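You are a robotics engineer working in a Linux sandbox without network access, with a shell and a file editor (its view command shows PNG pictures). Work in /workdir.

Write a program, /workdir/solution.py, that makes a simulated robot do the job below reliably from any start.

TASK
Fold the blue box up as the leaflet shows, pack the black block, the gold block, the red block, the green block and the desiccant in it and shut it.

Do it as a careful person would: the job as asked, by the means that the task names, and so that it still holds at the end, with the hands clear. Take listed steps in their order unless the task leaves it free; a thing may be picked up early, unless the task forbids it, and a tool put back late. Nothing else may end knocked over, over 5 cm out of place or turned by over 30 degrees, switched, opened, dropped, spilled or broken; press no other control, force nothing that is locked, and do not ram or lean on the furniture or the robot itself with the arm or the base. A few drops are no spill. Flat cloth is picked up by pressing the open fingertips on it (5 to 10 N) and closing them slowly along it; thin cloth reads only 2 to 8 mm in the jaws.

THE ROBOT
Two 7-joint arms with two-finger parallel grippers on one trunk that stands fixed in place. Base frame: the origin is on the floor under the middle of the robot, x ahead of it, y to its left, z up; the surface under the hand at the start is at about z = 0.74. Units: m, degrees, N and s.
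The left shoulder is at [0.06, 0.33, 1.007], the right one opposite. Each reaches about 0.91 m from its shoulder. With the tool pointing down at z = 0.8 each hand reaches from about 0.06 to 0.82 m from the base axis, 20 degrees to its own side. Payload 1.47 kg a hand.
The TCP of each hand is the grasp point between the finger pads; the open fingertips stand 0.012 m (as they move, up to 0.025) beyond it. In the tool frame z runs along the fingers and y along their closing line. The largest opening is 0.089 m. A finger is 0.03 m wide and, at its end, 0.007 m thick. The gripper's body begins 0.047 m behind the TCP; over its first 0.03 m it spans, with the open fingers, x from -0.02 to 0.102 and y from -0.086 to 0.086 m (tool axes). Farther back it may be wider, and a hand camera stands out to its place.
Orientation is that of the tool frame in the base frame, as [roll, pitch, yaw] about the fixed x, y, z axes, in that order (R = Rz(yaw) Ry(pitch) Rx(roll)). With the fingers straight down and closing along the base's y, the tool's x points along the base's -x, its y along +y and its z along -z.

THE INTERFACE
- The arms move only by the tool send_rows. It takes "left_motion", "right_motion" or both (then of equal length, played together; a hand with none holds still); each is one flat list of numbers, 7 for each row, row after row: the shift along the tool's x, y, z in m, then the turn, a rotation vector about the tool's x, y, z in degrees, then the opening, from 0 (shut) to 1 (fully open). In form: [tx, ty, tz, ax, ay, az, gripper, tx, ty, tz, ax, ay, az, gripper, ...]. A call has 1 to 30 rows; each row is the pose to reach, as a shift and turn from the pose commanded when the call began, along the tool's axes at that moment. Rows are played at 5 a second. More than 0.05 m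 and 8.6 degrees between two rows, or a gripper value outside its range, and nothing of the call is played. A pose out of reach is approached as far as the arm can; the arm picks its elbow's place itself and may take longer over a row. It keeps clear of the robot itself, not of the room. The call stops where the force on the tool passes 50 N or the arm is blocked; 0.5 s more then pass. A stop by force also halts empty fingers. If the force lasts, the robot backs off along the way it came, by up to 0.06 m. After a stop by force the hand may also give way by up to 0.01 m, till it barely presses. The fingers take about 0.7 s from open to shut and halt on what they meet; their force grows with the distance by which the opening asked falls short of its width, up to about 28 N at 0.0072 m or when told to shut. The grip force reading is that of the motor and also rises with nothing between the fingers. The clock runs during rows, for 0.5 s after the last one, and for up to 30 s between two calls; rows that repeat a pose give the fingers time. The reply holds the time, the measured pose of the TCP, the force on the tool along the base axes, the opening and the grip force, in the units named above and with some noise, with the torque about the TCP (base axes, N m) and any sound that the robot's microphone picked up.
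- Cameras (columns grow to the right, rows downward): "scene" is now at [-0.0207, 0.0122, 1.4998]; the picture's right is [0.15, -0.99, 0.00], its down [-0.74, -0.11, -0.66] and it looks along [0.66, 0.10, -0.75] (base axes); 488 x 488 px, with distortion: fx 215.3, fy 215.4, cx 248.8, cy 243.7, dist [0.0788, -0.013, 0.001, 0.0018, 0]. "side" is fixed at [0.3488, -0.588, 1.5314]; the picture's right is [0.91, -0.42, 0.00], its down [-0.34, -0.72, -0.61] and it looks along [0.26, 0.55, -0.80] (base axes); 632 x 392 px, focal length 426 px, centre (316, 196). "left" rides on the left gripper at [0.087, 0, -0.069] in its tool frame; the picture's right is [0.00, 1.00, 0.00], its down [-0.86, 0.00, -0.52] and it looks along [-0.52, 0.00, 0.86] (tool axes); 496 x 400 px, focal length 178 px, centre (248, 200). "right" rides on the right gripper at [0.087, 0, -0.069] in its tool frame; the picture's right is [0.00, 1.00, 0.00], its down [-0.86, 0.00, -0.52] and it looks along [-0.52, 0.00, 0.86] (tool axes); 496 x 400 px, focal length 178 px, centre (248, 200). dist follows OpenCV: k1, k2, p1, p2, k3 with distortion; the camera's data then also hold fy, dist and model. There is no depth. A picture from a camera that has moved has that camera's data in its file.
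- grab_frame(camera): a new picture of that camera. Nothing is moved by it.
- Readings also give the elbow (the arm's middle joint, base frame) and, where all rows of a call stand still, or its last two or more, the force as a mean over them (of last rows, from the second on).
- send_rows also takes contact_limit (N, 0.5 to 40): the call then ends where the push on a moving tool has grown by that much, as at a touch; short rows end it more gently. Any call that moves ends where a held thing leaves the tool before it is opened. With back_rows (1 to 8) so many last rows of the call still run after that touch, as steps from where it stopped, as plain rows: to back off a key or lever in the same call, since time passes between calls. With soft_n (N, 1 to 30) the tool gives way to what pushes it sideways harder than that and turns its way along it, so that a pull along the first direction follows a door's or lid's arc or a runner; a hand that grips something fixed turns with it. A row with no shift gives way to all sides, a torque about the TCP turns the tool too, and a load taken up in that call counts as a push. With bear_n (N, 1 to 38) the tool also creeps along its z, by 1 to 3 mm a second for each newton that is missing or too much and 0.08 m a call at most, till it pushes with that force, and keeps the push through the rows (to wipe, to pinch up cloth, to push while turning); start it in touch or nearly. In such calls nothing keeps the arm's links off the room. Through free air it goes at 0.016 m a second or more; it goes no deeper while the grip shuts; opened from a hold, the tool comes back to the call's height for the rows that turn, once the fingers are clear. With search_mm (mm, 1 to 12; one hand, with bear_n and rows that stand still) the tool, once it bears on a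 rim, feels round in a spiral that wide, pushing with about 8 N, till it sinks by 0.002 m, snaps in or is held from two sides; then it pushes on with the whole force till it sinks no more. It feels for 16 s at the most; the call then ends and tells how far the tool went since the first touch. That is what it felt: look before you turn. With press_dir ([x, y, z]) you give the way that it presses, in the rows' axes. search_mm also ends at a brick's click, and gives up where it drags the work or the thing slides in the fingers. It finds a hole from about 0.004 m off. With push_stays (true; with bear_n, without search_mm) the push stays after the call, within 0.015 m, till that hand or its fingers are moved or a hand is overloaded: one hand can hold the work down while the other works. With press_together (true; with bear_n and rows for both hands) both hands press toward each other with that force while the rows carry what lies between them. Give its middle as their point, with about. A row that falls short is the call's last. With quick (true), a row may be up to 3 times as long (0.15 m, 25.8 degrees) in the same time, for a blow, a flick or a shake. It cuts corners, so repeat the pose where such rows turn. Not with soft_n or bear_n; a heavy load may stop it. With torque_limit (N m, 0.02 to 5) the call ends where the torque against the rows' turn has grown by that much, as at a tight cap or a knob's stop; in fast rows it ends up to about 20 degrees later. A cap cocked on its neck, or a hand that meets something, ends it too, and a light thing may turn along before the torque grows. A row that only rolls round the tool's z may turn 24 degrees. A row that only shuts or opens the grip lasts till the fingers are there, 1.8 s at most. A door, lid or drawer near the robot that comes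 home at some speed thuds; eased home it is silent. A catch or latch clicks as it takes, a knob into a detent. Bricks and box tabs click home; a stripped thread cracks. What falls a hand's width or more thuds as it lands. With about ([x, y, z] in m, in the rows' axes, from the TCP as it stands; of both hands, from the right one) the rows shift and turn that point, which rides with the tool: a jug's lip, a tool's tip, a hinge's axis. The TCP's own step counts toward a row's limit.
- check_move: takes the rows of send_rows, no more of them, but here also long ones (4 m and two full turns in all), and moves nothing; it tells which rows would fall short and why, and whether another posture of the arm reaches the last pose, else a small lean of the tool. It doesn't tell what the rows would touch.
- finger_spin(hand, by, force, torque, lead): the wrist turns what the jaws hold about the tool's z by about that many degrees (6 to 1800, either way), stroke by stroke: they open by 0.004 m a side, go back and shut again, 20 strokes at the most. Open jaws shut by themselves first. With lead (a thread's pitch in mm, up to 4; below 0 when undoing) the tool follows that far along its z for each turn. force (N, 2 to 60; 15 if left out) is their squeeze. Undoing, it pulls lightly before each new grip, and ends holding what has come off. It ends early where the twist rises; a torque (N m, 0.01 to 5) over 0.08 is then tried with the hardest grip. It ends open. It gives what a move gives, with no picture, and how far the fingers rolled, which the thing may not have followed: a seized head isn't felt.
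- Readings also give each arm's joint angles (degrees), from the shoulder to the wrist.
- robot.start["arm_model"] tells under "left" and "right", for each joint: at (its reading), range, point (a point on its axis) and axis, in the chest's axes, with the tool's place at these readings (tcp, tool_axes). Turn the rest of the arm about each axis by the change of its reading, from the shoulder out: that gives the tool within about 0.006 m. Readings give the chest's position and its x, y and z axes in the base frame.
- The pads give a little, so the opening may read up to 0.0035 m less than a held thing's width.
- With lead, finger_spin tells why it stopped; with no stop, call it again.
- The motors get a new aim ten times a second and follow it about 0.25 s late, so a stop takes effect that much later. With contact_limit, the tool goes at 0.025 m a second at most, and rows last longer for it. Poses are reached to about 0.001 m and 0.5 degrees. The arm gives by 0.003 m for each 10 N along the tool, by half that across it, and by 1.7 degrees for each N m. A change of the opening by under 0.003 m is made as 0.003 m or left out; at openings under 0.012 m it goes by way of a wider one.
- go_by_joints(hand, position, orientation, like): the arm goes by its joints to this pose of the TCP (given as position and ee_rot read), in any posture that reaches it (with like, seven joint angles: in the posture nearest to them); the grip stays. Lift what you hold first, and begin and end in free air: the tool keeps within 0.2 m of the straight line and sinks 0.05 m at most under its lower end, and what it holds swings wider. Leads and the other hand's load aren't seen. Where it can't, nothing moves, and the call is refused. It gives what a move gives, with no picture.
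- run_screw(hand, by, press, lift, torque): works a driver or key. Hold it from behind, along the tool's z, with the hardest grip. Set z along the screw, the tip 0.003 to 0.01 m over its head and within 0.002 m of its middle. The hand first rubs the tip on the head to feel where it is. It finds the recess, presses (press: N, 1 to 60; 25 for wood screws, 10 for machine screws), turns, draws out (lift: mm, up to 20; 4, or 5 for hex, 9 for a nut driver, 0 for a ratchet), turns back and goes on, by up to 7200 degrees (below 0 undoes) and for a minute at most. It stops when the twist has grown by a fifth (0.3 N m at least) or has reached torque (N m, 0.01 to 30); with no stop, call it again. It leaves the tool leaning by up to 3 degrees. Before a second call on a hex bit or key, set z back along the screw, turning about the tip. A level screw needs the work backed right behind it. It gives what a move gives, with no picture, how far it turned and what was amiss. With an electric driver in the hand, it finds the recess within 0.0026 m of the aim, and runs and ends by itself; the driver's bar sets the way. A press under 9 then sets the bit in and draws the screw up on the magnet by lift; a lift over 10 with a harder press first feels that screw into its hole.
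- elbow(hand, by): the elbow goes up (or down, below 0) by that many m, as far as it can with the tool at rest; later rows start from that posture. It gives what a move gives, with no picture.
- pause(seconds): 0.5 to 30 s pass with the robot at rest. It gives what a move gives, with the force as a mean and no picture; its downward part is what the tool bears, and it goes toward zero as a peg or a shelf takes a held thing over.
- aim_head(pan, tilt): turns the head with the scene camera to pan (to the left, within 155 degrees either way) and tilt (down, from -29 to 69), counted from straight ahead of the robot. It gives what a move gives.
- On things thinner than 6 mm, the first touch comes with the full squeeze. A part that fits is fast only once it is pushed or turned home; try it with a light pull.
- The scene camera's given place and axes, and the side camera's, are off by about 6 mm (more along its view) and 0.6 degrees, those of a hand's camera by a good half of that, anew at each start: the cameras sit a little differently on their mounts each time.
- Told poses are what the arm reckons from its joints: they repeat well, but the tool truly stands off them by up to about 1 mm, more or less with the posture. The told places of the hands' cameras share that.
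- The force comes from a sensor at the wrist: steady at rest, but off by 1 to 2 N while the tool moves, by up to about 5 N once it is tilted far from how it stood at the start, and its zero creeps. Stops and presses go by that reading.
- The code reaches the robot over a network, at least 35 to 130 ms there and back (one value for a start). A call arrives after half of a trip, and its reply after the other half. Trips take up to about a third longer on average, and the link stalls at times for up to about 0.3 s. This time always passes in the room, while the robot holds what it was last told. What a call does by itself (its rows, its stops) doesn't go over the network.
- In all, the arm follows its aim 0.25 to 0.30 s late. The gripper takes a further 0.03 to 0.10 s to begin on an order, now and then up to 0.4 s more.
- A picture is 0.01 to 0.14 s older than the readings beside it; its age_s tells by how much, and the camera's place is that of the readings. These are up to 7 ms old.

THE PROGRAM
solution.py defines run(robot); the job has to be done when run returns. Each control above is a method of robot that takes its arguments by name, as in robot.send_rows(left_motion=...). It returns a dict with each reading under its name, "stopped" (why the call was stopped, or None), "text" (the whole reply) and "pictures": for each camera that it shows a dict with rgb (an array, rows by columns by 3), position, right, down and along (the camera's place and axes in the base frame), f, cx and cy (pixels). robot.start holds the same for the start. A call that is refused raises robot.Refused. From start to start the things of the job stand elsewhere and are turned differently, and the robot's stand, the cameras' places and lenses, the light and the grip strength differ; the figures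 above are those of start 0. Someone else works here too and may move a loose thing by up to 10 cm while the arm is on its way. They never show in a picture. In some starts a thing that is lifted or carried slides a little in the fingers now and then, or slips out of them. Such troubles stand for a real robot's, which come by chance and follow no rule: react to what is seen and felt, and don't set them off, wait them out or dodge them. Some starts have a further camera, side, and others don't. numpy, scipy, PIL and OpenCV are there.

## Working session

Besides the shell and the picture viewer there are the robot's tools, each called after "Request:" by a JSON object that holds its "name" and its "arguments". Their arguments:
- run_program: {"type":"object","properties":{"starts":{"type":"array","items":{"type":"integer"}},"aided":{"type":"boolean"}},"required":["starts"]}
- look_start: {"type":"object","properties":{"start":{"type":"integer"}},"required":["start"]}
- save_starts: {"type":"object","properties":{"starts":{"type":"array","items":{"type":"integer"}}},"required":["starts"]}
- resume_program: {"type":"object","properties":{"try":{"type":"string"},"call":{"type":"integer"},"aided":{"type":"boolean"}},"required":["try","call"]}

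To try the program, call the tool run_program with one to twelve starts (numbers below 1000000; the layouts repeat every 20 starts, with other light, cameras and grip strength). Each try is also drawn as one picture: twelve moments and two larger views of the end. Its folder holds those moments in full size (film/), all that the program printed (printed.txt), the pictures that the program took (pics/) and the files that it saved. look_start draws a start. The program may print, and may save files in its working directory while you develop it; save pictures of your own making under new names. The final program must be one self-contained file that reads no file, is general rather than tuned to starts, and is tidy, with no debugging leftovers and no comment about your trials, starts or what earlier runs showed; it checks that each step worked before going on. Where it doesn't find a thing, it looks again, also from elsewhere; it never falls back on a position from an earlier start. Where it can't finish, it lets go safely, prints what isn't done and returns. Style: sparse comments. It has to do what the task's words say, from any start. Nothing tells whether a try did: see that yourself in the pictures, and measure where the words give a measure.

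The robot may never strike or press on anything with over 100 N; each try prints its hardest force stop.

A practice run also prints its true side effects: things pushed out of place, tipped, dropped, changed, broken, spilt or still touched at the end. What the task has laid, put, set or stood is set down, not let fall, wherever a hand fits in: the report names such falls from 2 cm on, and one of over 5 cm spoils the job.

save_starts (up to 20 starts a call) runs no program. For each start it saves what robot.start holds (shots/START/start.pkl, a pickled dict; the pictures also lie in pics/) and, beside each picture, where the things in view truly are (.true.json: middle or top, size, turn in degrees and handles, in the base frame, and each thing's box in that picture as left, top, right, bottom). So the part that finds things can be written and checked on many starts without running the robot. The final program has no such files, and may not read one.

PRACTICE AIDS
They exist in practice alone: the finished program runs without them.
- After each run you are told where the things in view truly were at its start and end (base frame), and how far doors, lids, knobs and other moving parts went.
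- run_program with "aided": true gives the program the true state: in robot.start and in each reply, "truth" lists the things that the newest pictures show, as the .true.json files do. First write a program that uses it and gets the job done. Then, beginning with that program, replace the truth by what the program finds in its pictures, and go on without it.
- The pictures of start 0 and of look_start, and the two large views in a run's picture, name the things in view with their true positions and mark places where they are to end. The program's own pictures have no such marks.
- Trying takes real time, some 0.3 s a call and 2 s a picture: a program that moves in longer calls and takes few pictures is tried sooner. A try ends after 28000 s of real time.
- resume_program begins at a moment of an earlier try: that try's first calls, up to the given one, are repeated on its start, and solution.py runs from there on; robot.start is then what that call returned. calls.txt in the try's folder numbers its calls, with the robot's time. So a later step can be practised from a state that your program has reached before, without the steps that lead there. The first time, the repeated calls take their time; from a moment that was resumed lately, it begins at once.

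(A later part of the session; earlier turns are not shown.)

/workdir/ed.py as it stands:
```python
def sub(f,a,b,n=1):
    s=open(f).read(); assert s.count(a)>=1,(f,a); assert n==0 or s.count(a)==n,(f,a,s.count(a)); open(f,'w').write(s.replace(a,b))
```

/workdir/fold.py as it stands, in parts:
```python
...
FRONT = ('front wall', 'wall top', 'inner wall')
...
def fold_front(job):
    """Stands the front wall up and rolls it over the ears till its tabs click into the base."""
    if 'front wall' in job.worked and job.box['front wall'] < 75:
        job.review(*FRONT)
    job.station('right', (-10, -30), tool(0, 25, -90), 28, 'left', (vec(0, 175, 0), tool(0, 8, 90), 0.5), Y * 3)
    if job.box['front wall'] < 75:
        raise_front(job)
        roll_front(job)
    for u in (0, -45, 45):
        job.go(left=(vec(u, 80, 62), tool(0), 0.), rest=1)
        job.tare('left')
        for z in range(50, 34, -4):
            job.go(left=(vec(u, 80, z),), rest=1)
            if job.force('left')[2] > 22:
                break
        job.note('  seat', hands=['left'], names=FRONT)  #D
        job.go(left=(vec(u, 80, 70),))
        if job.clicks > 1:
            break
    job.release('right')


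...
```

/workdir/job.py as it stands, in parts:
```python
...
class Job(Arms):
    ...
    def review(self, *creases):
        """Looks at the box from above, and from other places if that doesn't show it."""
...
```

```bash
cd /workdir; cat lid2.py pack2.py main.py
```

```text
# ---------------------------------------------------------------- the lid

LID = ('back wall', 'lid', 'flap')


def lid_axes(a):
    """Along a lid that is turned by a, and out of its inner face."""
    return vec(0, -cos(a), sin(a)), vec(0, sin(a), cos(a))


def lid_point(wall, a, along, inward=0.):
    d, n = lid_axes(a)
    return vec(0, -86.5, 1.5) + 49 * lid_axes(wall)[0] + along * d + inward * n


def lid_angles(box):
    return box['back wall'], box['back wall'] + box['lid']


def hold_tray(job, start):
    job.station('left', (-10, 0), tool(0, 25, 90), 25, 'right', start, -Y * 2)


def raise_back(job):
    """Lifts the end of the lid, pinches it and carries it over till the back wall stands."""
    flap = Flap(job, 'right', Y * -86.5, -Y, 253.5, tool(0, 8, -90))
    hold_tray(job, flap.at(270, 0))
    for lifts in range(3):
        wall, a = lid_angles(job.box)
        end = lid_point(wall, a, 163) + 41.5 * lid_axes(a + job.box['flap'])[0]
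        if end[2] > 18:
            break
        if lifts == 2:
            raise Mishap("the lid's end doesn't come up")
        flap.feel_floor()
        flap.lift(bearing(vec(253, end[2])) * (end[2] > 6), 6, 34)
        job.wait(2)
        flap.go([flap.at(285 * cos(b), 285 * sin(b)) for b in (32, 22)], rest=1)
        job.box.update({'back wall': 1., 'lid': 6.})
        job.locate(*LID)
    low = max(3., bearing(vec(-86.5 - end[1], end[2])) - 9)
    flap.go([flap.at(282, max(50, end[2] + 20)), flap.at(282, end[2] + 10, 1, 27),
             flap.at(278 * cos(low), 278 * sin(low) - 3, 1, 27)], step=20)
    flap.go([flap.at(239 * cos(b), 239 * sin(b), 1, np.interp(b, (5, 25), (27, 32))) for b in np.linspace(low, 48, 10)], step=15)
    hold = lambda b, g=0., r=238.: (vec(0, -86.5, 1.5) + lid_axes(b)[0] * r, tool(0, 90 - b, -90), g)
    flap.go(hold(52, 0, 235), rest=2, step=10)
    job.note('  grip', hands=['right'], names=LID)  #D
    if job.width('right') < 1:
        raise Mishap("the lid isn't in the fingers")
    flap.go([hold(b) for b in range(56, 105, 4)], step=18, rest=20)
    job.note('  up', hands=['right'], names=LID)  #D
    flap.go([hold(b) for b in range(98, 49, -6)], step=25)
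    flap.go(hold(50, 0.7), rest=1)
    flap.go(hold(50, 0.7, 300))
    job.release('left')
    job.box.update(zip(LID, (42., 6., 0.)))


def bend_wing(job, s):
    """Pinches a wing of the raised lid and rolls it up."""
    def at(t, along=118., g=0.):
        wall, a = lid_angles(job.box)
        d, n = lid_axes(a)
        crease = lid_point(wall, a, along) + X * s * 77.5
        return crease + 31 * (X * s * cos(t) + n * sin(t)), turn(d, s * t) @ tool(0, 90 - a, -90), g

    name = SIDE[s] + ' wing'
    rest = job.box[name]
    hold_tray(job, at(rest, 240, 0.8))
    job.go(right=[at(rest, 240, 0.8), at(rest, 170, 0.8)], rest=1, slack=12)
    job.lower('right', at(rest, 118, 0.8))
    job.go(right=at(rest), rest=2)
    job.note('  grip', hands=['right'], names=LID + (name,))  #D
    if job.width('right') < 1:
        raise Mishap("the wing isn't in the fingers")
    job.go(right=[at(t) for t in np.linspace(rest, 80, 9)[1:]], twist=5, rest=18)
    job.note('  up', hands=['right'], names=LID + (name,))  #D
    job.go(right=[at(t) for t in (70, 60, 50, 40)], twist=5)
    job.go(right=at(40, 118, 0.4), rest=2)
    job.go(right=at(40, 240, 0.4), slack=12)
    job.release('left')
    job.box[name] = 40.


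def bend_flap(job):
    """Pinches the flap, lays the lid down under it and folds the flap over."""
    def at(k, r=27., g=0.):
        wall, a = (1 - k) * vec(*lid_angles(job.box))
        b = a + (1 - k) * job.box['flap'] + 90 * k
        return lid_point(wall, a, 163) + lid_axes(b)[0] * r, tool(0, 90 - b, -90), g

    hold_tray(job, at(0, 100, 0.9))
    job.go(right=at(0, 100, 0.9), rest=1)
    job.lower('right', at(0, 26, 0.9))
    job.go(right=at(0, 26), rest=2)
    job.note('  grip', hands=['right'], names=LID)  #D
    if job.width('right') < 1:
        raise Mishap("the flap isn't in the fingers")
    job.go(right=[at(k) for k in np.linspace(0, 1, 13)[1:]], step=12, twist=5)
    Flap(job, 'right', Y * -298.5, -Y, 36, tool(0, 8, -90)).overfold(min(172, 156 + 0.2 * job.box['flap']))
    job.release('left')
    job.box.update(zip(LID, (8., 7., 90.)))


WING_HANDS = {1: 'right', -1: 'left'}


def wing_pose(s, a):
    """The hands lean apart; the left one straightens as the lid brings it toward its own shoulder."""
    return turn(X, 22 if s > 0 else np.interp(a, (70, 156), (-15, 5))) @ tool(90 - 90 * s, 13, 90 - 90 * s)


def carry_lid(job):
    """Squeezes the wings in from both sides and carries the lid over by them, into the tray."""
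    def at(s, a, t, clear=0.):
        R, (wall0, a0) = wing_pose(s, a), lid_angles(job.box)
        wall = np.interp(a, (min(a0, 99), 100), (wall0, 91))
        u = 79 + np.interp(t, (0, 40, 60, 78, 100), (41, 31.4, 20.5, 8.5, -4.5)) + np.interp(t, (60, 90), (-3, 0)) + clear
        point = lid_point(wall, a, np.interp(a, (15, 100, 158), (98, 102, 110)), 41 * sin(min(t, 80)) - 13)
        return point + X * s * u + 15 * R[:, 0], R, 0.

    def both(points, **args):
        job.go(**{h: [at(s, *p) for p in points] for s, h in WING_HANDS.items()}, **args)

    job.travel(job.top(), HANDS, **{h: at(s, lid_angles(job.box)[1], 30, 10) for s, h in WING_HANDS.items()})
    job.confirm()
    a0 = lid_angles(job.box)[1]
    both([(a0, 30, 10)], step=20)
    both([(a0, t) for t in range(40, 101, 10)], step=6, rest=1)
    names = LID + ('far wing', 'near wing')  #D
    job.note('  squeeze', hands=HANDS, names=names)  #D
    job.maybe = {'back wall': 91., 'lid': 62., 'far wing': 88., 'near wing': 88.}
    stages = [a0] + [b for b in (70, 110, 135, 156) if b > min(a0, 100)]
    for a, b in zip(stages, stages[1:]):
        both([(c, 100) for c in np.linspace(a, b, 9)[1:]], step=12)
        job.note('  a%d' % b, hands=HANDS, names=names)  #D
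        job.cut('lid%d' % b)  #D
    both([(stages[-1], 100, 25)], step=8)
    job.go(**{h: (job.way(h)[0] + Z * 90,) for h in HANDS})
    job.box.update(job.maybe)


def lid_is_in(job, angle):
    """Whether the last look showed the lid over so far, with no wing or flap outside the walls."""
    wall, a = lid_angles(job.box)
    rows = [(X * s, [lid_point(wall, a, along, 22) + X * s * 95 for along in range(50, 131, 10)]) for s in SIDE]
    for out, points in rows + [(Y, [vec(u, 103, 50) for u in range(-40, 41, 10)])]:
        points = job.origin + np.array(points) @ job.axes.T
        for v in job.views:
            bare = ~hits(frames(job.box), v.pose()[0], points - 7 * job.axes @ out, True)
            if v.read(v.blue * v.free, v.project(points))[bare].sum() > 4:
                return False
    return a > angle


def tuck_lid(job):
    """Presses the lid down with one hand while the other tucks the flap in behind the front wall."""
    pressing, tucking = tool(0, 22, -90), tool(0, 40, 90)
    press = lambda a: (lid_point(90, a, 118, -1.5) + Z * 2.5, pressing, 0.)

    def tuck(a, f):
        hinge, (d, n) = lid_point(90, a, 163), lid_axes(a + f)
        r = min(30., (hinge[2] - 63.5) / -d[2])
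        return hinge + r * d - 1.5 * n + vec(0, 5.1, -4.3), tucking, 0.

    a0 = min(lid_angles(job.box)[1], 158)
    job.travel(job.top(), HANDS, right=press(a0 - 8), left=(vec(0, 125, 0), tucking, 0.))
    job.confirm()
    job.lower('right', press(a0 - 6))
    job.tare('right')
    job.go(right=press(158), left=[(vec(0, 120, 85),), tuck(158, 60)], step=12, rest=1)
    job.tare('left')
    names = LID + ('far wing', 'near wing')  #D
    for a, f in ((158, 85), (160, 103), (164, 104), (168, 102), (172, 95)):
        job.go(right=press(a), left=tuck(a, f), step=5, rest=1)
        job.note('  a%d' % a, hands=HANDS, names=names)  #D
        if job.force('right')[2] > 9:
            raise Mishap("the lid doesn't go in")
    job.shift('left', vec(0, 25, 15))
    for a in (176, 179, 180.5, 182):
        job.go(right=press(a), step=4, rest=1)
        job.note('  a%d' % a, hands=['right'], names=names)  #D
        if job.force('right')[2] > 6:
            break
    job.wait(4)
    job.shift('right', Z * 60)
    job.box.update(zip(LID, (90., 90., 90.)))


# ---------------------------------------------------------------- packing

SLOTS = dict(zip(ITEMS, ((44, 31), (44, -38), (-3, 31), (-3, -38), (-48, -3.5))))


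def gap(points, solids):
    """Least distance from points to boxes (middle, axes, half sizes); below zero inside."""
    least = np.inf
    for middle, axes, half in solids:
        d = np.abs((points - middle) @ axes) - half
        least = min(least, (np.linalg.norm(np.maximum(d, 0), axis=1) + np.minimum(d.max(1), 0)).min())
    return least


def item_pose(job, name):
    place, yaw = job.items[name]
    return job.inside(place), yaw - job.box['yaw']


def obstacles(job, but):
    """The box's panels and the other things, as boxes in the box's frame."""
    solids = []
    for name, (R, t) in frames({**job.box, 'x': 0, 'y': 0, 'z': 0, 'yaw': 0}).items():
        low, high = PANELS[name].corners.min(0) - Z * 1.5, PANELS[name].corners.max(0) + Z * 1.5
        solids.append((t + R @ (low + high) / 2, R, (high - low) / 2))
    for name in set(job.items) - {but}:
        (place, yaw), (width, height) = item_pose(job, name), SIZES[name]
        shapes = [(a, 17.5, 9) for a in (0, 45, 90, 135)] if name == 'desiccant' else [(yaw, width / 2, width / 2)]
        solids += [(place + Z * height / 2, turn(Z, a), vec(x, y, height / 2)) for a, x, y in shapes]
    return solids[1:]


class Carry:
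    """One way to take a thing to its slot: the hand, the camera's azimuth, the lean and the spare opening."""

    def __init__(self, job, name, h, cam, lean, spare):
        self.job, self.name, self.h, self.cam, self.lean, self.spare = job, name, h, cam, lean, spare
        self.width, self.height = SIZES[name]
        self.aside, self.sunk = 3 if name == 'desiccant' else 7, 0.

    def at(self, foot, cam, up=0.):
        point = foot + Z * (self.height / 2 - 1 + self.sunk + up) + sin(self.lean) * vec(10 * cos(cam), 10 * sin(cam), 4)
        return point, tool(cam, self.lean, cam + 180)

    def start(self):
        foot, yaw = item_pose(self.job, self.name)
        return foot, self.cam + wrap(yaw - self.cam, 90) * (self.name != 'desiccant')

    def grasp(self, up=0.):
        return self.at(*self.start(), up) + ((self.width + self.spare) / STROKE,)

    def entry(self, up=0.):
        return self.at(vec(*SLOTS[self.name], 3) - X * self.aside, 0, up)

    def path(self):
        """Low over the bench, and no higher than it must over the wall."""
        foot, cam = self.start()
        if max(abs(foot[:2])) < 135 or foot[0] < 140:
            up = 64 if foot[1] > -90 else 110
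            return [self.at(foot, cam, up - foot[2]), self.entry(up - 3), self.entry(61)]
        gate = vec(150, np.clip(foot[1], -40, 60), 0)
        via = vec(max(foot[0], 165), gate[1] - 20, 0) if foot[1] < -70 else (foot + gate) / 2
        return [self.at(foot, cam, 44), self.at(via, cam / 2, 44), self.at(gate, 0, 44),
                self.at(gate - X * 25, 0, 64), self.entry(61)]

    def clearance(self, ways, spare, solids):
        points = hand_points(self.width + spare)
        points = np.vstack([points @ R.T + p for p, R, *_ in ways])
        x, y, z = (points @ self.job.axes.T + self.job.origin * (1, 1, 0)).T
        behind = (np.interp(y, self.job.bench.ys, self.job.bench.wall) + 0.36 * z - x)[z > 40].min()
        return min(gap(points[points[:, 2] < 130], solids), 4 + behind / 3, 8)

    def holds(self):
        return abs(self.job.width(self.h) + 1 - self.width) < 9

    def set_down(self, foot, cam, aside=0.):
        """Goes down beside a place, moves over, lowers the thing till what is under it bears it, and lets go."""
        job, h = self.job, self.h
        job.tare(h)
        try:
            job.go(**{h: self.at(foot - X * aside, cam, 7)}, step=5, carrying=True, contact_limit=10)
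        except Mishap:
            early = job.tip(h)[2] - self.at(foot, cam)[0][2]
            if early > 18 or not self.holds():
                raise
            self.sunk += early + 3
        job.go(**{h: self.at(foot, cam, 4)}, step=4, carrying=True)
        for up in (0, -2.5, -5, -7.5, -10, -13):
            job.go(**{h: self.at(foot, cam, up)}, step=4, rest=1, carrying=True)
            if job.force(h)[2] > 3:
                break
        job.note('  down', up, hands=[h])  #D
        job.go(**{h: (None, None, (job.width(h) + 10) / STROKE)}, rest=2)
        job.shift(h, Z * 65)


def plan_carry(job, name):
    solids, yaw, plans = obstacles(job, name), item_pose(job, name)[1], []
    cams = np.arange(-120, 121, 20) if name == 'desiccant' else wrap(yaw + np.arange(4) * 90)
    for cam in cams[abs(cams) < 126]:
        for lean in range(-5, 41, 5):
            carry = Carry(job, name, None, cam, lean, 0)
            path = carry.path() + [carry.entry(25), carry.entry(), carry.grasp()[:2]]
            room = min(carry.clearance(path[1:-1], 8, solids), 6)
            reach = {h: min(job.stretch(h, (*w, 0.5)) for w in path) for h in HANDS}
            h = max(HANDS, key=reach.get)
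            for spare in (26, 18, 12):
                clear = carry.clearance([carry.grasp(up) for up in (0, 20, 45)], spare, solids)
                score = (min(room, clear + spare / 4 - 3, clear + 1, reach[h] / 2)
                         + 0.1 * (clear + room + spare / 3 + min(reach[h], 60) / 6 - abs(cam) / 30 - abs(lean - 15) / 5))
                plans.append((score, Carry(job, name, h, cam, lean, spare)))
                plans[-1][1].why = score, cam, lean, spare, room, clear, reach[h]  #D
    return max(plans, key=lambda p: p[0])[1]


def look_for(job, name):
    """Looks over the bench from more and more places till a thing is found."""
    views = []
    for u, v in ((40, 20), (140, 0), (120, 200), (120, -200), (-80, 0)):
        job.travel(job.top(), **{h: (vec(u, v + OWN[h] * 140, 190), tool(0, 15, 180), 1.) for h in HANDS})
        views += job.look()
        job.spot(views[-2:], [name], (0, 39))
        if name in job.items:
            return
    raise Failed(f'the {name} is not in sight')


def sight(job, name, views, tipped=False):
    """Measures a thing from close by; True if it is about where it was thought to be."""
    least, shift, twist = (0.35, 10, 20) if tipped else (0.6, 6, 8)
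    place, yaw = job.items[name]
    found = fit_item(views, name, [place], yaw)
    job.note_item(name, *found)  #D
    if found[2] < least:
        job.spot(views, [name], (0, 39))
        return False
    job.items[name] = found[:2]
    return np.linalg.norm(found[0] - place) < shift and (name == 'desiccant' or abs(wrap(found[1] - yaw, 90)) < twist)


def is_packed(job, name):
    if name not in job.items:
        return False
    foot, yaw = item_pose(job, name)
    return np.abs(foot - (*SLOTS[name], 0)).max() < 9 and (name == 'desiccant' or abs(wrap(yaw, 90)) < 15)


def take(job, name):
    """Finds a thing afresh and grips it, unless it turns out to lie in its slot."""
    for tipped in (False, False, True, True, True, True):
        if name not in job.items:
            look_for(job, name)
        if is_packed(job, name):
            return None
        carry = plan_carry(job, name)
        h, side = carry.h, -OWN[carry.h]
        job.note('  plan', h, fm(carry.why))  #D
        aside = vec(0, side * max(250, side * carry.start()[0][1] + 310), 170), tool(0), 1.
        job.travel(job.top(), **{h: carry.grasp(), OTHER[h]: aside})
        for up in (75,) if tipped else (75, 30):
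            job.go(**{h: carry.grasp(up)}, rest=1)
            if not sight(job, name, job.look(h), tipped):
                break
        else:
            break
    else:
        raise Mishap(f"the {name} doesn't show clearly")
    job.go(**{h: carry.grasp(28)}, rest=1)
    job.tare(h)
    job.go(**{h: carry.grasp()}, step=5, contact_limit=8)
    job.go(**{h: (None, None, 0.)}, rest=2)
    job.note('  grip', hands=[h])  #D
    if not carry.holds():
        raise Mishap(f"the {name} isn't in the fingers")
    return carry


def pack(job, name):
    """Carries a thing to its slot; if that goes wrong with it still in the fingers, puts it back."""
    carry = take(job, name)
    if carry is None:
        return
    h, (foot, cam), path = carry.h, carry.start(), carry.path()
    slot, box = vec(*SLOTS[name], 3), job.box
    try:
        job.slip(h, path)  #D
        job.go(**{h: path}, step=20, carrying=True, rest=2)
        job.note('  carried', hands=[h])  #D
        try:
            job.confirm(hidden=True)
        finally:
            job.adopt(box)
        carry.set_down(slot, 0, carry.aside)
        job.items[name] = job.origin + job.axes @ slot, job.box['yaw']
    except Mishap:
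        job.wait()
        if not carry.holds():
            job.items.pop(name)
            raise
        high = 20 + max(p[2] for p, _ in path)
        job.go(**{h: [(vec(*p[:2], high), R) for p, R in (job.way(h)[:2], path[0])] + path[:1]}, step=20, carrying=True, rest=2)
        carry.set_down(foot, cam)
        raise


def seen_packed(job, name):
    """Checks all that should be in the box against the last look at it."""
    for other in ITEMS:
        if is_packed(job, other):
            share = max(shows(v, other, job.items[other][0]) for v in job.views)
            job.note_item(other, *job.items[other], share)  #D
            if share < 0.7:
                sight(job, other, job.views, tipped=share > 0.35)
    return is_packed(job, name)


# ---------------------------------------------------------------- the job

def back_off(job):
    """Lets go and draws both hands back along their fingers."""
    for h in HANDS:
        job.aim[h] = job.measured(h)
    held = [h for h in HANDS if job.width(h) > max(1, job.grip[h] * STROKE + 1)]
    for ways in ({h: (None, None, min(1., job.width(h) / STROKE + 0.15)) for h in held},
                 {h: (job.way(h)[0] - job.way(h)[1][:, 2] * 60,) for h in HANDS}):
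        if ways:
            with suppress(Mishap):
                job.go(**ways, step=15, rest=1, slack=100)


def until(job, what, creases, done, step, *args, tries=4):
    """Repeats a step till a look at the box shows that it has worked."""
    for again in range(tries):
        job.note('STEP', what)  #D
        job.fault(what, again, args)  #D
        try:
            if again and step is not make_room and job.box['near side'] > 80 and lid_angles(job.box)[1] < 90:
                make_room(job)
            step(job, *args)
        except Mishap as mishap:
            print(f'{what}: {mishap}')
            back_off(job)
        job.review(*creases)
        if done():
            return
    raise Failed(what + " didn't work")


def fold_tray(job):
    for s in (-1, 1):
        if s > 0:
            until(job, 'making room', [], lambda: better_place(job) is None, make_room)
        name = SIDE[s] + ' side'
        creases = [name, SIDE[s] + ' front ear', SIDE[s] + ' back ear']
        until(job, 'folding the ' + name, creases, lambda: job.box[name] > 80, fold_side, s)
    for end in (1, -1):
        ears = [f'{SIDE[s]} {END[end]} ear' for s in SIDE]
        until(job, f'folding the {END[end]} ears', ears, lambda: all(ear_is_in(job, n) for n in ears), fold_ears, end)
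    until(job, 'rolling the front wall', FRONT[:1], lambda: job.clicks and job.box['front wall'] > 83, fold_front)
    job.box.update(LATCHED)
    job.worked -= set(LATCHED)


def fold_lid(job):
    until(job, 'raising the back wall', LID, lambda: lid_angles(job.box)[1] > 30, raise_back)
    for s in (1, -1):
        name = SIDE[s] + ' wing'
        until(job, 'bending the ' + name, ['back wall', 'lid', name], lambda: job.box[name] > 28, bend_wing, s)
    until(job, 'bending the flap', LID, lambda: job.box['flap'] > 75, bend_flap)


def fill(job):
    for name in ITEMS * 3:
        if not is_packed(job, name):
            until(job, 'packing the ' + name, [], lambda: seen_packed(job, name), pack, name, tries=6)
    if not all(is_packed(job, name) for name in ITEMS):
        raise Failed('not all is in the box')


def shut(job):
    until(job, 'turning the lid over', LID[:2], lambda: lid_is_in(job, 140), carry_lid)
    until(job, 'shutting the lid', ['lid'], lambda: lid_is_in(job, 176.5), tuck_lid)


def run(robot):
    job = Job(robot)
    job = Dev(robot)  #D
    stages = {'finding the blank': Job.survey, 'folding the tray': fold_tray, 'folding the lid': fold_lid,
              'packing': fill, 'shutting the box': shut}
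    for done, stage in enumerate(stages.values()):
        try:
            stage(job)
        except (Failed, Mishap) as failure:
            back_off(job)
            print(f'Gave up: {failure}. Not done:', ', '.join(list(stages)[done:]))
            return
    print('The box is folded, packed and shut.')
```

```bash
cd /workdir; python3 - <<'P'
from ed import sub
sub('fold.py',"        job.review(*FRONT)\n","        job.review(*FRONT[:2])\n")
P
bash final.sh; python3 -m py_compile solution.py; mkdir -p old/068; cp core.py eyes.py things.py job.py fold.py lid2.py pack2.py main.py dev.py solution.py old/068/; cat eyes.py things.py
```

```text
once: ['run'] []
unused globals ['run']
job attrs missing set()
1590 lines; longest [124, 124, 125, 126, 128, 128, 129, 129]


# ---------------------------------------------------------------- the blank as a hinged model

SIDE = {1: 'far', -1: 'near'}
END = {1: 'front', -1: 'back'}


def blank():
    """Each panel's parent and flat outline, which begins with its crease. u runs across, v to the front."""
    strip = lambda a, b, root, end: [(-root, a), (root, a), (end, b), (-end, b)]
    panels = {'base': (None, strip(-86.5, 86.5, 81.5, 81.5)),
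              'front wall': ('base', strip(86.5, 136, 82, 82)),
              'wall top': ('front wall', strip(136, 143, 82, 82)),
              'inner wall': ('wall top', strip(143, 190.5, 78.5, 76)),
              'back wall': ('base', strip(-86.5, -135.5, 81.5, 81.5)),
              'lid': ('back wall', strip(-135.5, -298.5, 77.5, 77.5)),
              'flap': ('lid', strip(-298.5, -340, 73, 61))}
    for s, side in SIDE.items():
        for name, parent, outline in (
                (' side', 'base', [(81.5, -83.5), (81.5, 84.5), (129.5, 84.5), (129.5, -83.5)]),
                (' front ear', side + ' side', [(84.5, 84.5), (128.5, 84.5), (128.5, 124), (118, 144), (84.5, 144)]),
                (' back ear', side + ' side', [(84.5, -83.5), (128.5, -83.5), (128.5, -119), (118.5, -139), (84.5, -139)]),
                (' wing', 'lid', [(77.5, -141), (77.5, -291), (118.5, -276), (118.5, -185), (106, -162), (92, -149)])):
            panels[side + name] = parent, [(s * u, v) for u, v in outline]
    return panels


class Panel:
    def __init__(self, parent, outline):
        self.parent = parent
        self.corners = np.c_[outline, np.full(len(outline), 1.5)]
        self.edges = np.roll(self.corners, -1, 0) - self.corners
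        normals = np.cross(self.edges, Z) / np.linalg.norm(self.edges, axis=1)[:, None]
        self.normals = normals * np.sign(normals[0] @ (self.corners[0] - self.corners.mean(0)))
        self.limits = (self.normals * self.corners).sum(1)
        self.axis = np.cross(Z, self.normals[0])
        rim = [(c + e * t, n) for c, e, n in zip(self.corners, self.edges, self.normals)
               for t in np.linspace(0, 1, int(np.linalg.norm(e) / 6) + 2)[1:-1]]
        self.rim, self.outward = np.array(rim).transpose(1, 0, 2)

    def holds(self, points):
        return (points @ self.normals.T <= self.limits).all(1)

    def meet(self, name, panels):
        """Marks which points of the rim are cut edges and which lie on a crease."""
        beside = {n: p.holds(self.rim + 3.5 * self.outward) for n, p in panels.items()}
        self.cut = ~np.any(list(beside.values()), 0)
        self.creases = {name if n == self.parent else n: on for n, on in beside.items()
                        if n == self.parent or panels[n].parent == name}


PANELS = {name: Panel(*shape) for name, shape in blank().items()}
for _name, _panel in PANELS.items():
    _panel.meet(_name, PANELS)


def frames(state):
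    """Turn and shift that take each panel from the flat blank to where it is."""
    out = {'base': (turn(Z, state['yaw']), vec(state['x'], state['y'], state['z']))}
    for name, panel in PANELS.items():
        if panel.parent:
            (R, t), Q = out[panel.parent], turn(panel.axis, state[name])
            out[name] = R @ Q, t + R @ (panel.corners[0] - Q @ panel.corners[0])
    return out


def hits(poses, eye, points, beyond):
    """Which rays from the eye pass through a panel before the points, or at all."""
    met = np.zeros(len(points), bool)
    for name, (R, t) in poses.items():
        normals, limits = np.r_[PANELS[name].normals, [Z, -Z]], np.r_[PANELS[name].limits, 3, 0]
        rate = (points - eye) @ R @ normals.T + 1e-9
        k = (limits - normals @ ((eye - t) @ R)) / rate
        enter, leave = np.where(rate < 0, k, 0).max(1), np.where(rate > 0, k, np.inf).min(1)
        met |= (enter < leave) & (beyond | ((1 - enter) * np.linalg.norm(points - eye, axis=1) > 2))
    return met


class View:
    """A picture with its camera; fix is the camera's shift (mm) and turn (degrees) on its mount."""

    def __init__(self, name, picture, width=0., fix=np.zeros(6), wood=None):
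        self.name, self.fix, self.wood, self.kinds = name, fix, wood, None
        self.rgb = cv2.GaussianBlur(picture['rgb'].astype(np.float32), (0, 0), 0.6)
        self.told = 1000 * np.array(picture['position']), np.array([picture[k] for k in ('right', 'down', 'along')]).T
        self.f, self.centre = vec(picture['f'], picture.get('fy', picture['f'])), vec(picture['cx'], picture['cy'])
        self.dist = picture.get('dist')
        red, _, blue = self.rgb.transpose(2, 0, 1)
        self.tone = blue - red
        self.blue = np.clip((self.tone / (blue + red + 20) - 0.12) / 0.12, 0, 1)
        self.free = np.ones(red.shape, np.float32)
        if name in HANDS:
            hand = (hand_points(width + 2) + Z * tip_length(width / STROKE) - vec(87, 0, -69)) @ CAMERA_AXES
            finger = (hand[:, 2] > 20) & (hand_points(0)[:, 2] > -62)
            for side in (-1, 1):
                part = hand[finger & (side * hand[:, 0] > 0)]
                hull = cv2.convexHull((part[:, :2] / part[:, 2:] * self.f + self.centre).astype(np.int32))
                cv2.fillConvexPoly(self.free, hull, 0)
            self.free[int(self.centre[1] + 0.66 * self.f[1]):] = 0
        self.free = cv2.erode(self.free, np.ones((9, 9)), borderValue=0)

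    def hide(self, points):
        """Leaves out the part of the picture that a convex body covers."""
        p, R = self.pose()
        points = points[(points - p) @ R[:, 2] > 15]
        if len(points) > 2:
            cv2.fillConvexPoly(self.free, cv2.convexHull(np.int32(self.project(points))), 0)

    def pose(self):
        p, R = self.told
        return p + R @ self.fix[:3], R @ Rot.from_rotvec(self.fix[3:], degrees=True).as_matrix()

    def project(self, points):
        p, R = self.pose()
        c = (points - p) @ R
        xy = c[..., :2] / np.maximum(c[..., 2:], 1.)
        if self.dist is not None:
            k1, k2, p1, p2, k3 = self.dist
            xy = np.clip(xy, -1.7, 1.7)
            r2 = (xy ** 2).sum(-1, keepdims=True)
            xy = xy * (1 + r2 * (k1 + r2 * (k2 + r2 * k3)) + 2 * (xy @ vec(p2, p1))[..., None]) + r2 * vec(p2, p1)
        return xy * self.f + self.centre - 0.5

    @staticmethod
    def read(image, pixels):
        flat = np.clip(pixels, -9, 9999).astype(np.float32).reshape(len(pixels), -1, 2)
        return cv2.remap(image, flat, None, cv2.INTER_LINEAR).reshape(pixels.shape[:-1] + image.shape[2:])

    def across(self, points, along, outward):
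        """Pixels of edge points and the directions that lead out of the edge there."""
        at = self.project(points)
        tangent = self.project(points + along) - at
        normal = tangent[:, ::-1] * (1, -1) / (np.linalg.norm(tangent, axis=1, keepdims=True) + 1e-9)
        return at, normal * np.sign(((self.project(points + outward) - at) * normal).sum(1, keepdims=True))

    def find_edges(self, image, at, normal, reach):
        """Offsets (pixels) to where the image falls most steeply, and how steeply."""
        steps = np.arange(-reach - 1.5, reach + 1.6, 0.5)
        line = at[:, None] + normal[:, None] * steps[:, None]
        profile = self.read(image, line)
        fall = (profile[:, :-4] - profile[:, 4:]) * (self.read(self.free, line[:, 2:-2]) > 0.9)
        i = 1 + (fall * (1 - 0.35 * (steps[2:-2] / reach) ** 2))[:, 1:-1].argmax(1)
        a, b, c = (fall[np.arange(len(i)), i + k] for k in (-1, 0, 1))
        offset = steps[i + 2] + 0.5 * np.clip(0.5 * (c - a) / np.maximum(2 * b - a - c, 1e-3), -1, 1)
        return offset, b * (np.minimum(a, c) > 0)


CAMERA_AXES = np.array([[0, 1, 0], [-0.857, 0, -0.515], [-0.515, 0, 0.857]]).T


def outline(view, state, names=PANELS):
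    """Points where a blue face should end in a view: panel, flat point, pixel, direction out."""
    poses, eye = frames(state), view.pose()[0]
    parts = []
    for name in names:
        panel, (R, t) = PANELS[name], poses[name]
        seen_from = (eye - t) @ R - panel.rim
        seen_from /= np.linalg.norm(seen_from, axis=1, keepdims=True)
        mitre = sum(on * np.tan(np.radians(min(state[crease], 100) / 2)) for crease, on in panel.creases.items())
        flat = panel.rim + 1.5 * np.sign(seen_from[:, 2:]) * (Z - mitre[:, None] * panel.outward)
        cut = panel.cut & ((seen_from * panel.outward).sum(1) > 0.45)
        facing = (abs(seen_from[:, 2]) > 0.12) & (mitre * np.sign(seen_from[:, 2]) < 0.25)
        parts.append((np.full(len(flat), list(PANELS).index(name)), flat, flat @ R.T + t, panel.outward @ R.T,
                      np.cross(panel.outward, Z) @ R.T, cut, facing))
    index, flat, points, outward, along, cut, facing = map(np.concatenate, zip(*parts))
    at, normal = view.across(points, along, outward)
    beside = np.cross(points - eye, along)
    beside *= (2.5 * np.sign((beside * outward).sum(1)) / np.linalg.norm(beside, axis=1))[:, None]
    bare = ~hits(poses, eye, points + beside, True)
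    keep = (bare | cut) & facing & ~hits(poses, eye, points, False) & (view.read(view.free, at) > 0.9)
    return index[keep], flat[keep], at[keep], normal[keep]


def fit(views, state, loose, calibrate=False, reaches=(9, 5, 3, 2)):
    """Fits the values named in loose (with their spreads) to the edges in the views."""
    names = list(loose)
    cameras = sorted({v.name for v in views}) if calibrate else []
    spread = np.r_[[loose[n] for n in names], np.tile([4, 4, 4, 0.4, 0.4, 0.4], len(cameras))]
    prior = np.r_[[state[n] for n in names], np.zeros(6 * len(cameras))]

    def apply(x):
        values = prior + spread * x
        for v in views:
            if v.name in cameras:
                v.fix = values[len(names) + 6 * cameras.index(v.name):][:6]
        return {**state, **dict(zip(names, values))}

    def offsets(x):
        R, t = map(np.array, zip(*frames(apply(x)).values()))
        for v, i, flat, goal, normal in matches:
            points = np.einsum('nij,nj->ni', R[i], flat) + t[i]
            yield v, points, ((v.project(points) - goal) * normal).sum(1)

    def misfit(x, scale):
        off = np.concatenate([part[2] for part in offsets(x)])
        return np.r_[x, np.sign(off) * scale * np.sqrt(np.log1p((off / scale) ** 2))]

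    x = np.zeros(len(prior))
    for reach in reaches:
        matches, count = [], 0
        now = apply(x)
        for v in views:
            i, flat, at, normal = outline(v, now)
            if len(i):
                offset, fall = v.find_edges(v.tone, at, normal, reach)
                goal = at + normal * offset[:, None]
                good = (fall > 16) & (v.read(v.blue, goal - 2 * normal) > 0.5)
                matches.append((v, i[good], flat[good], goal[good], normal[good]))
                count += len(i)
        if sum(len(m[1]) for m in matches) < 25:
            return state, 0.
        result = least_squares(misfit, x, args=(0.25 * reach,), max_nfev=12)
        x = result.x
    close = np.concatenate([abs(off) < np.maximum(0.9, 1.3 * v.f[0] / np.linalg.norm(p - v.told[0], axis=1))
                            for v, p, off in offsets(x)])
    return apply(x), close.sum() / max(count, 100)


GRID = np.stack(np.meshgrid(np.arange(100, 1050, 4.), np.arange(-800, 800, 4.), 0., indexing='ij'), -1)[:, :, 0]


def search(views, state, yaws):
    """Where on the table the box, folded as in state, covers the most blue."""
    maps = []
    for v in views:
        pixels = v.project(GRID + Z * (state['z'] + 3))
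        maps.append(v.read((v.blue - 0.4 * (v.tone < -25)) * v.free, pixels))
    best = (0., state)
    for yaw in yaws:
        score = 0.
        for v, seen in zip(views, maps):
            eye, shade = v.pose()[0], np.zeros((201, 201), np.float32)
            for name, (R, t) in frames({**state, 'yaw': yaw}).items():
                rays = PANELS[name].corners @ R.T + t - eye
                ground = eye + rays * (state['z'] + 3 - eye[2]) / np.minimum(rays[:, 2:], -20)
                cv2.fillConvexPoly(shade, np.int32((ground[:, 1::-1] - (state['y'], state['x'])) / 4 + 100.5), 1)
            score = score + cv2.filter2D(seen, -1, shade, borderType=cv2.BORDER_CONSTANT)
        cell = np.unravel_index(score.argmax(), score.shape)
        if score[cell] > best[0]:
            best = score[cell], {**state, 'x': GRID[cell][0], 'y': GRID[cell][1], 'yaw': yaw}
    return best[1], 16 * best[0]


def scan(views, state, name):
    """Turns a crease to where the edges of its panel, and of those on it, show best."""
    names = [name]
    for child, panel in PANELS.items():
        if panel.parent in names:
            names.append(child)

    def support(angle):
        score = 0.
        for v in views:
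            _, _, at, normal = outline(v, {**state, name: angle}, names)
            if len(at):
                fall = v.find_edges(v.tone, at, normal, 2)[1]
                score += (np.clip(fall / 30, 0, 1) * v.read(v.blue, at - 3 * normal) - 0.25).sum()
        return score

    low, high = (-45, 6 if state[name] < 0 else 126) if 'ear' in name else (-6, 126)
    return {**state, name: max(np.arange(low, high, 1. if 'lid' in names else 3.), key=support)}


# ---------------------------------------------------------------- the bench and the things on it

ITEMS = ('black block', 'gold block', 'red block', 'green block', 'desiccant')
SIZES = dict(zip(ITEMS, [(42, 36)] * 4 + [(36, 28)]))


def ramp(x, low, high):
    return np.clip((x - low) / (high - low), 0, 1)


def colours(view):
    """How much each pixel looks like each thing, judged against the wood of the bench."""
    if not view.kinds:
        red, g, blue = np.log((view.rgb + 8) / (view.wood + 8)).astype(np.float32).transpose(2, 0, 1)
        r, b = red - g, blue - g
        wood = ramp(np.hypot(r, b), 0.17, 0.1)
        lit = wood * view.free
        g -= cv2.GaussianBlur(lit * g, (0, 0), 20) / (cv2.GaussianBlur(lit, (0, 0), 20) + 0.02)
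        grey = ramp(b, 0.5, 0.38) * ramp(abs(r + 0.12), 0.3, 0.18)
        view.kinds = {'black block': grey * ramp(g, 0.3, 0.1) * ramp(b, 0.16, 0.25),
                      'gold block': ramp(b, -0.1, -0.35) * ramp(abs(r - 0.05), 0.35, 0.2),
                      'red block': ramp(r, 0.25, 0.6) * ramp(b, -0.3, -0.15),
                      'green block': ramp(r, -0.25, -0.6) * ramp(b, 0.2, 0),
                      'desiccant': grey * ramp(g, 0.15, 0.4) * ramp(b, 0.08, 0.18),
                      'wood': wood}
    return view.kinds


def plan_view(view, image, z):
    """An image as it falls on a level plane, and where the view sees that plane."""
    pixels = view.project(GRID + Z * z)
    seen = view.read(view.free, pixels)
    return view.read(image, pixels) * seen, seen


def disc(radius, hole=-1):
    distance = 4 * np.hypot(*np.mgrid[-16:17, -16:17])
    inside = np.float32((distance <= radius) & (distance > hole))
    return inside / inside.sum()


def candidates(views, name, z, near):
    """Places where a patch of a thing's colour and size stands free on the bench or in the box."""
    width, height = SIZES[name]
    sums = np.zeros((3,) + GRID.shape[:2], np.float32)
    for v in views:
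        kinds = colours(v)
        alike, seen = plan_view(v, kinds[name], z + height)
        sums += alike, plan_view(v, np.maximum(kinds['wood'], v.blue), z + height)[0], seen
    blur = lambda image, kernel: cv2.filter2D(image, -1, kernel)
    top, around = (blur(sums[0], k) / (blur(sums[2], k) + 0.2) for k in (disc(width / 2 - 2), disc(width + 14, width)))
    ground = blur(sums[1], disc(60, 36)) / (blur(sums[2], disc(60, 36)) + 0.2)
    score = (top - around) * ramp(ground, 0.1, 0.4) * (abs(GRID - near - vec(140, -50, 0)) < (340, 520, 1e4)).all(2)
    found = []
    while len(found) < 3 and score.max() > 0.2:
        cell = np.unravel_index(score.argmax(), score.shape)
        found.append(GRID[cell] + Z * z)
        score[np.linalg.norm(GRID - GRID[cell], axis=2) < 40] = 0
    return found


def rim(name, eye, sides):
    """Points on the outline of a thing's top, or of its sides too, with the directions along and out of it."""
    width, height = SIZES[name]
    if name == 'desiccant':
        out = np.array([(cos(a), sin(a), 0) for a in range(0, 360, 15)])
        return out * width / 2 + Z * height, np.cross(Z, out), out
    half, points = vec(width - 1.4, width - 1.4, height - 0.6) / 2, []
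    faces = [s * axis for axis in (X, Y, Z) for s in (1, -1)]
    lit = [(eye - Z * half - f * half) @ f > 0 if sides else f[2] > 0 for f in faces]
    for f, a in zip(faces, lit):
        for g, b in zip(faces, lit):
            if a and not b and f @ g == 0:
                points += [((Z + f + g + np.cross(f, g) * t) * half, np.cross(f, g), f + g) for t in np.linspace(-0.75, 0.75, 6)]
    return np.array(points).transpose(1, 0, 2)


def fit_rim(views, name, place, yaw, sides, spread=(15, 15, 0.01, 25)):
    """Fits a thing's outline; gives its foot, its turn and the share of the outline that shows."""
    prior, x = np.r_[place, yaw], np.zeros(4)
    near = min(np.linalg.norm(v.told[0] - place) / v.f[0] for v in views)

    def misfit(x, scale):
        now = prior + x * spread
        off = np.concatenate([((v.project(points @ turn(Z, now[3]).T + now[:3]) - goal) * normal).sum(1)
                              for v, points, goal, normal in matches])
        return np.r_[x, np.sign(off) * scale * np.sqrt(np.log1p((off / scale) ** 2))]

    for reach in (8, 4, 2.5):
        now, matches, count = prior + x * spread, [], 0
        R = turn(Z, now[3])
        for v in views:
            points, along, out = rim(name, (v.pose()[0] - now[:3]) @ R, sides)
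            at, normal = v.across(points @ R.T + now[:3], along @ R.T, out @ R.T)
            offset, fall = v.find_edges(colours(v)[name], at, normal, reach)
            good = fall > 0.35
            matches.append((v, points[good], (at + normal * offset[:, None])[good], normal[good]))
            count += (v.read(v.free, at) > 0.9).sum()
        if sum(len(m[1]) for m in matches) < 10:
            return place, yaw, 0.
        result = least_squares(misfit, x, args=(0.3 * reach,), max_nfev=10)
        x = result.x
    now = prior + x * spread
    return now[:3], wrap(now[3], 90), (abs(misfit(x, 99)[4:]) < max(1.2, 1.7 / near)).sum() / max(count, 24)


def fit_item(views, name, places, yaw=0.):
    """The best fit of a thing near any of the places."""
    turns, coloured = (0,) if name == 'desiccant' else (0, 30, -30), name not in ('black block', 'desiccant')
    fits = [fit_rim(views, name, place, yaw + a, sides) for place in places for a in turns for sides in {False, coloured}]
    return max(fits, key=lambda f: f[2], default=(None, 0, 0.))


def find_item(views, name, levels, near):
    return fit_item(views, name, [place for z in levels for place in candidates(views, name, z, near)])


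def shows(view, name, place):
    """How much of a thing's top a view shows where it should be."""
    width, height = SIZES[name]
    ring = place + np.array([(0.3 * width * cos(a), 0.3 * width * sin(a), height) for a in range(0, 360, 15)])
    return view.read(colours(view)[name] * view.free, view.project(ring)).mean()


class Bench:
    """The free top of the bench: its near edge, what bounds it behind, and the room round each place."""

    def __init__(self, views, state, items):
        wood = np.max([plan_view(v, cv2.erode(colours(v)['wood'], np.ones((2, 2))), state['z'])[0] for v in views], 0) > 0.5
        xs, self.ys = GRID[:, 0, 0], GRID[0, :, 1]
        flat = (GRID.reshape(-1, 3) - vec(state['x'], state['y'], 0)) @ turn(Z, state['yaw'])
        card = np.any([p.holds(flat) for p in PANELS.values()], 0).reshape(wood.shape)
        card = cv2.dilate(np.uint8(card), np.ones((5, 5))) > 0
        solid = cv2.morphologyEx(np.uint8(wood), cv2.MORPH_OPEN, np.ones((3, 3))) > 0
        columns = (solid.sum(0) > 12) & (abs(self.ys - state['y']) < 550)
        self.edge = np.percentile(xs[solid.argmax(0)][columns], 25) - 4
        for place, _ in items.values():
            card |= np.linalg.norm(GRID - place * (1, 1, 0), axis=2) < 36
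        top = cv2.morphologyEx(np.uint8(solid | card), cv2.MORPH_CLOSE, np.ones((7, 7))) > 0
        behind = ~top & (xs > self.edge + 200)[:, None]
        self.wall = median_filter(np.where(columns & behind.any(0), xs[behind.argmax(0)], 2000.), 5)
        self.map = wood | card | (xs < self.edge + 10)[:, None]
        self.map = cv2.morphologyEx(np.uint8(self.map), cv2.MORPH_OPEN, np.ones((2, 2)))
        self.map = 4 * (cv2.distanceTransform(self.map, cv2.DIST_L2, 5) - cv2.distanceTransform(1 - self.map, cv2.DIST_L2, 5))

    def room(self, points):
        """Distance from points to the nearest thing lying on the bench, other than the things to pack."""
        return View.read(self.map, (points[..., 1::-1] - GRID[0, 0, 1::-1]) / 4)
```

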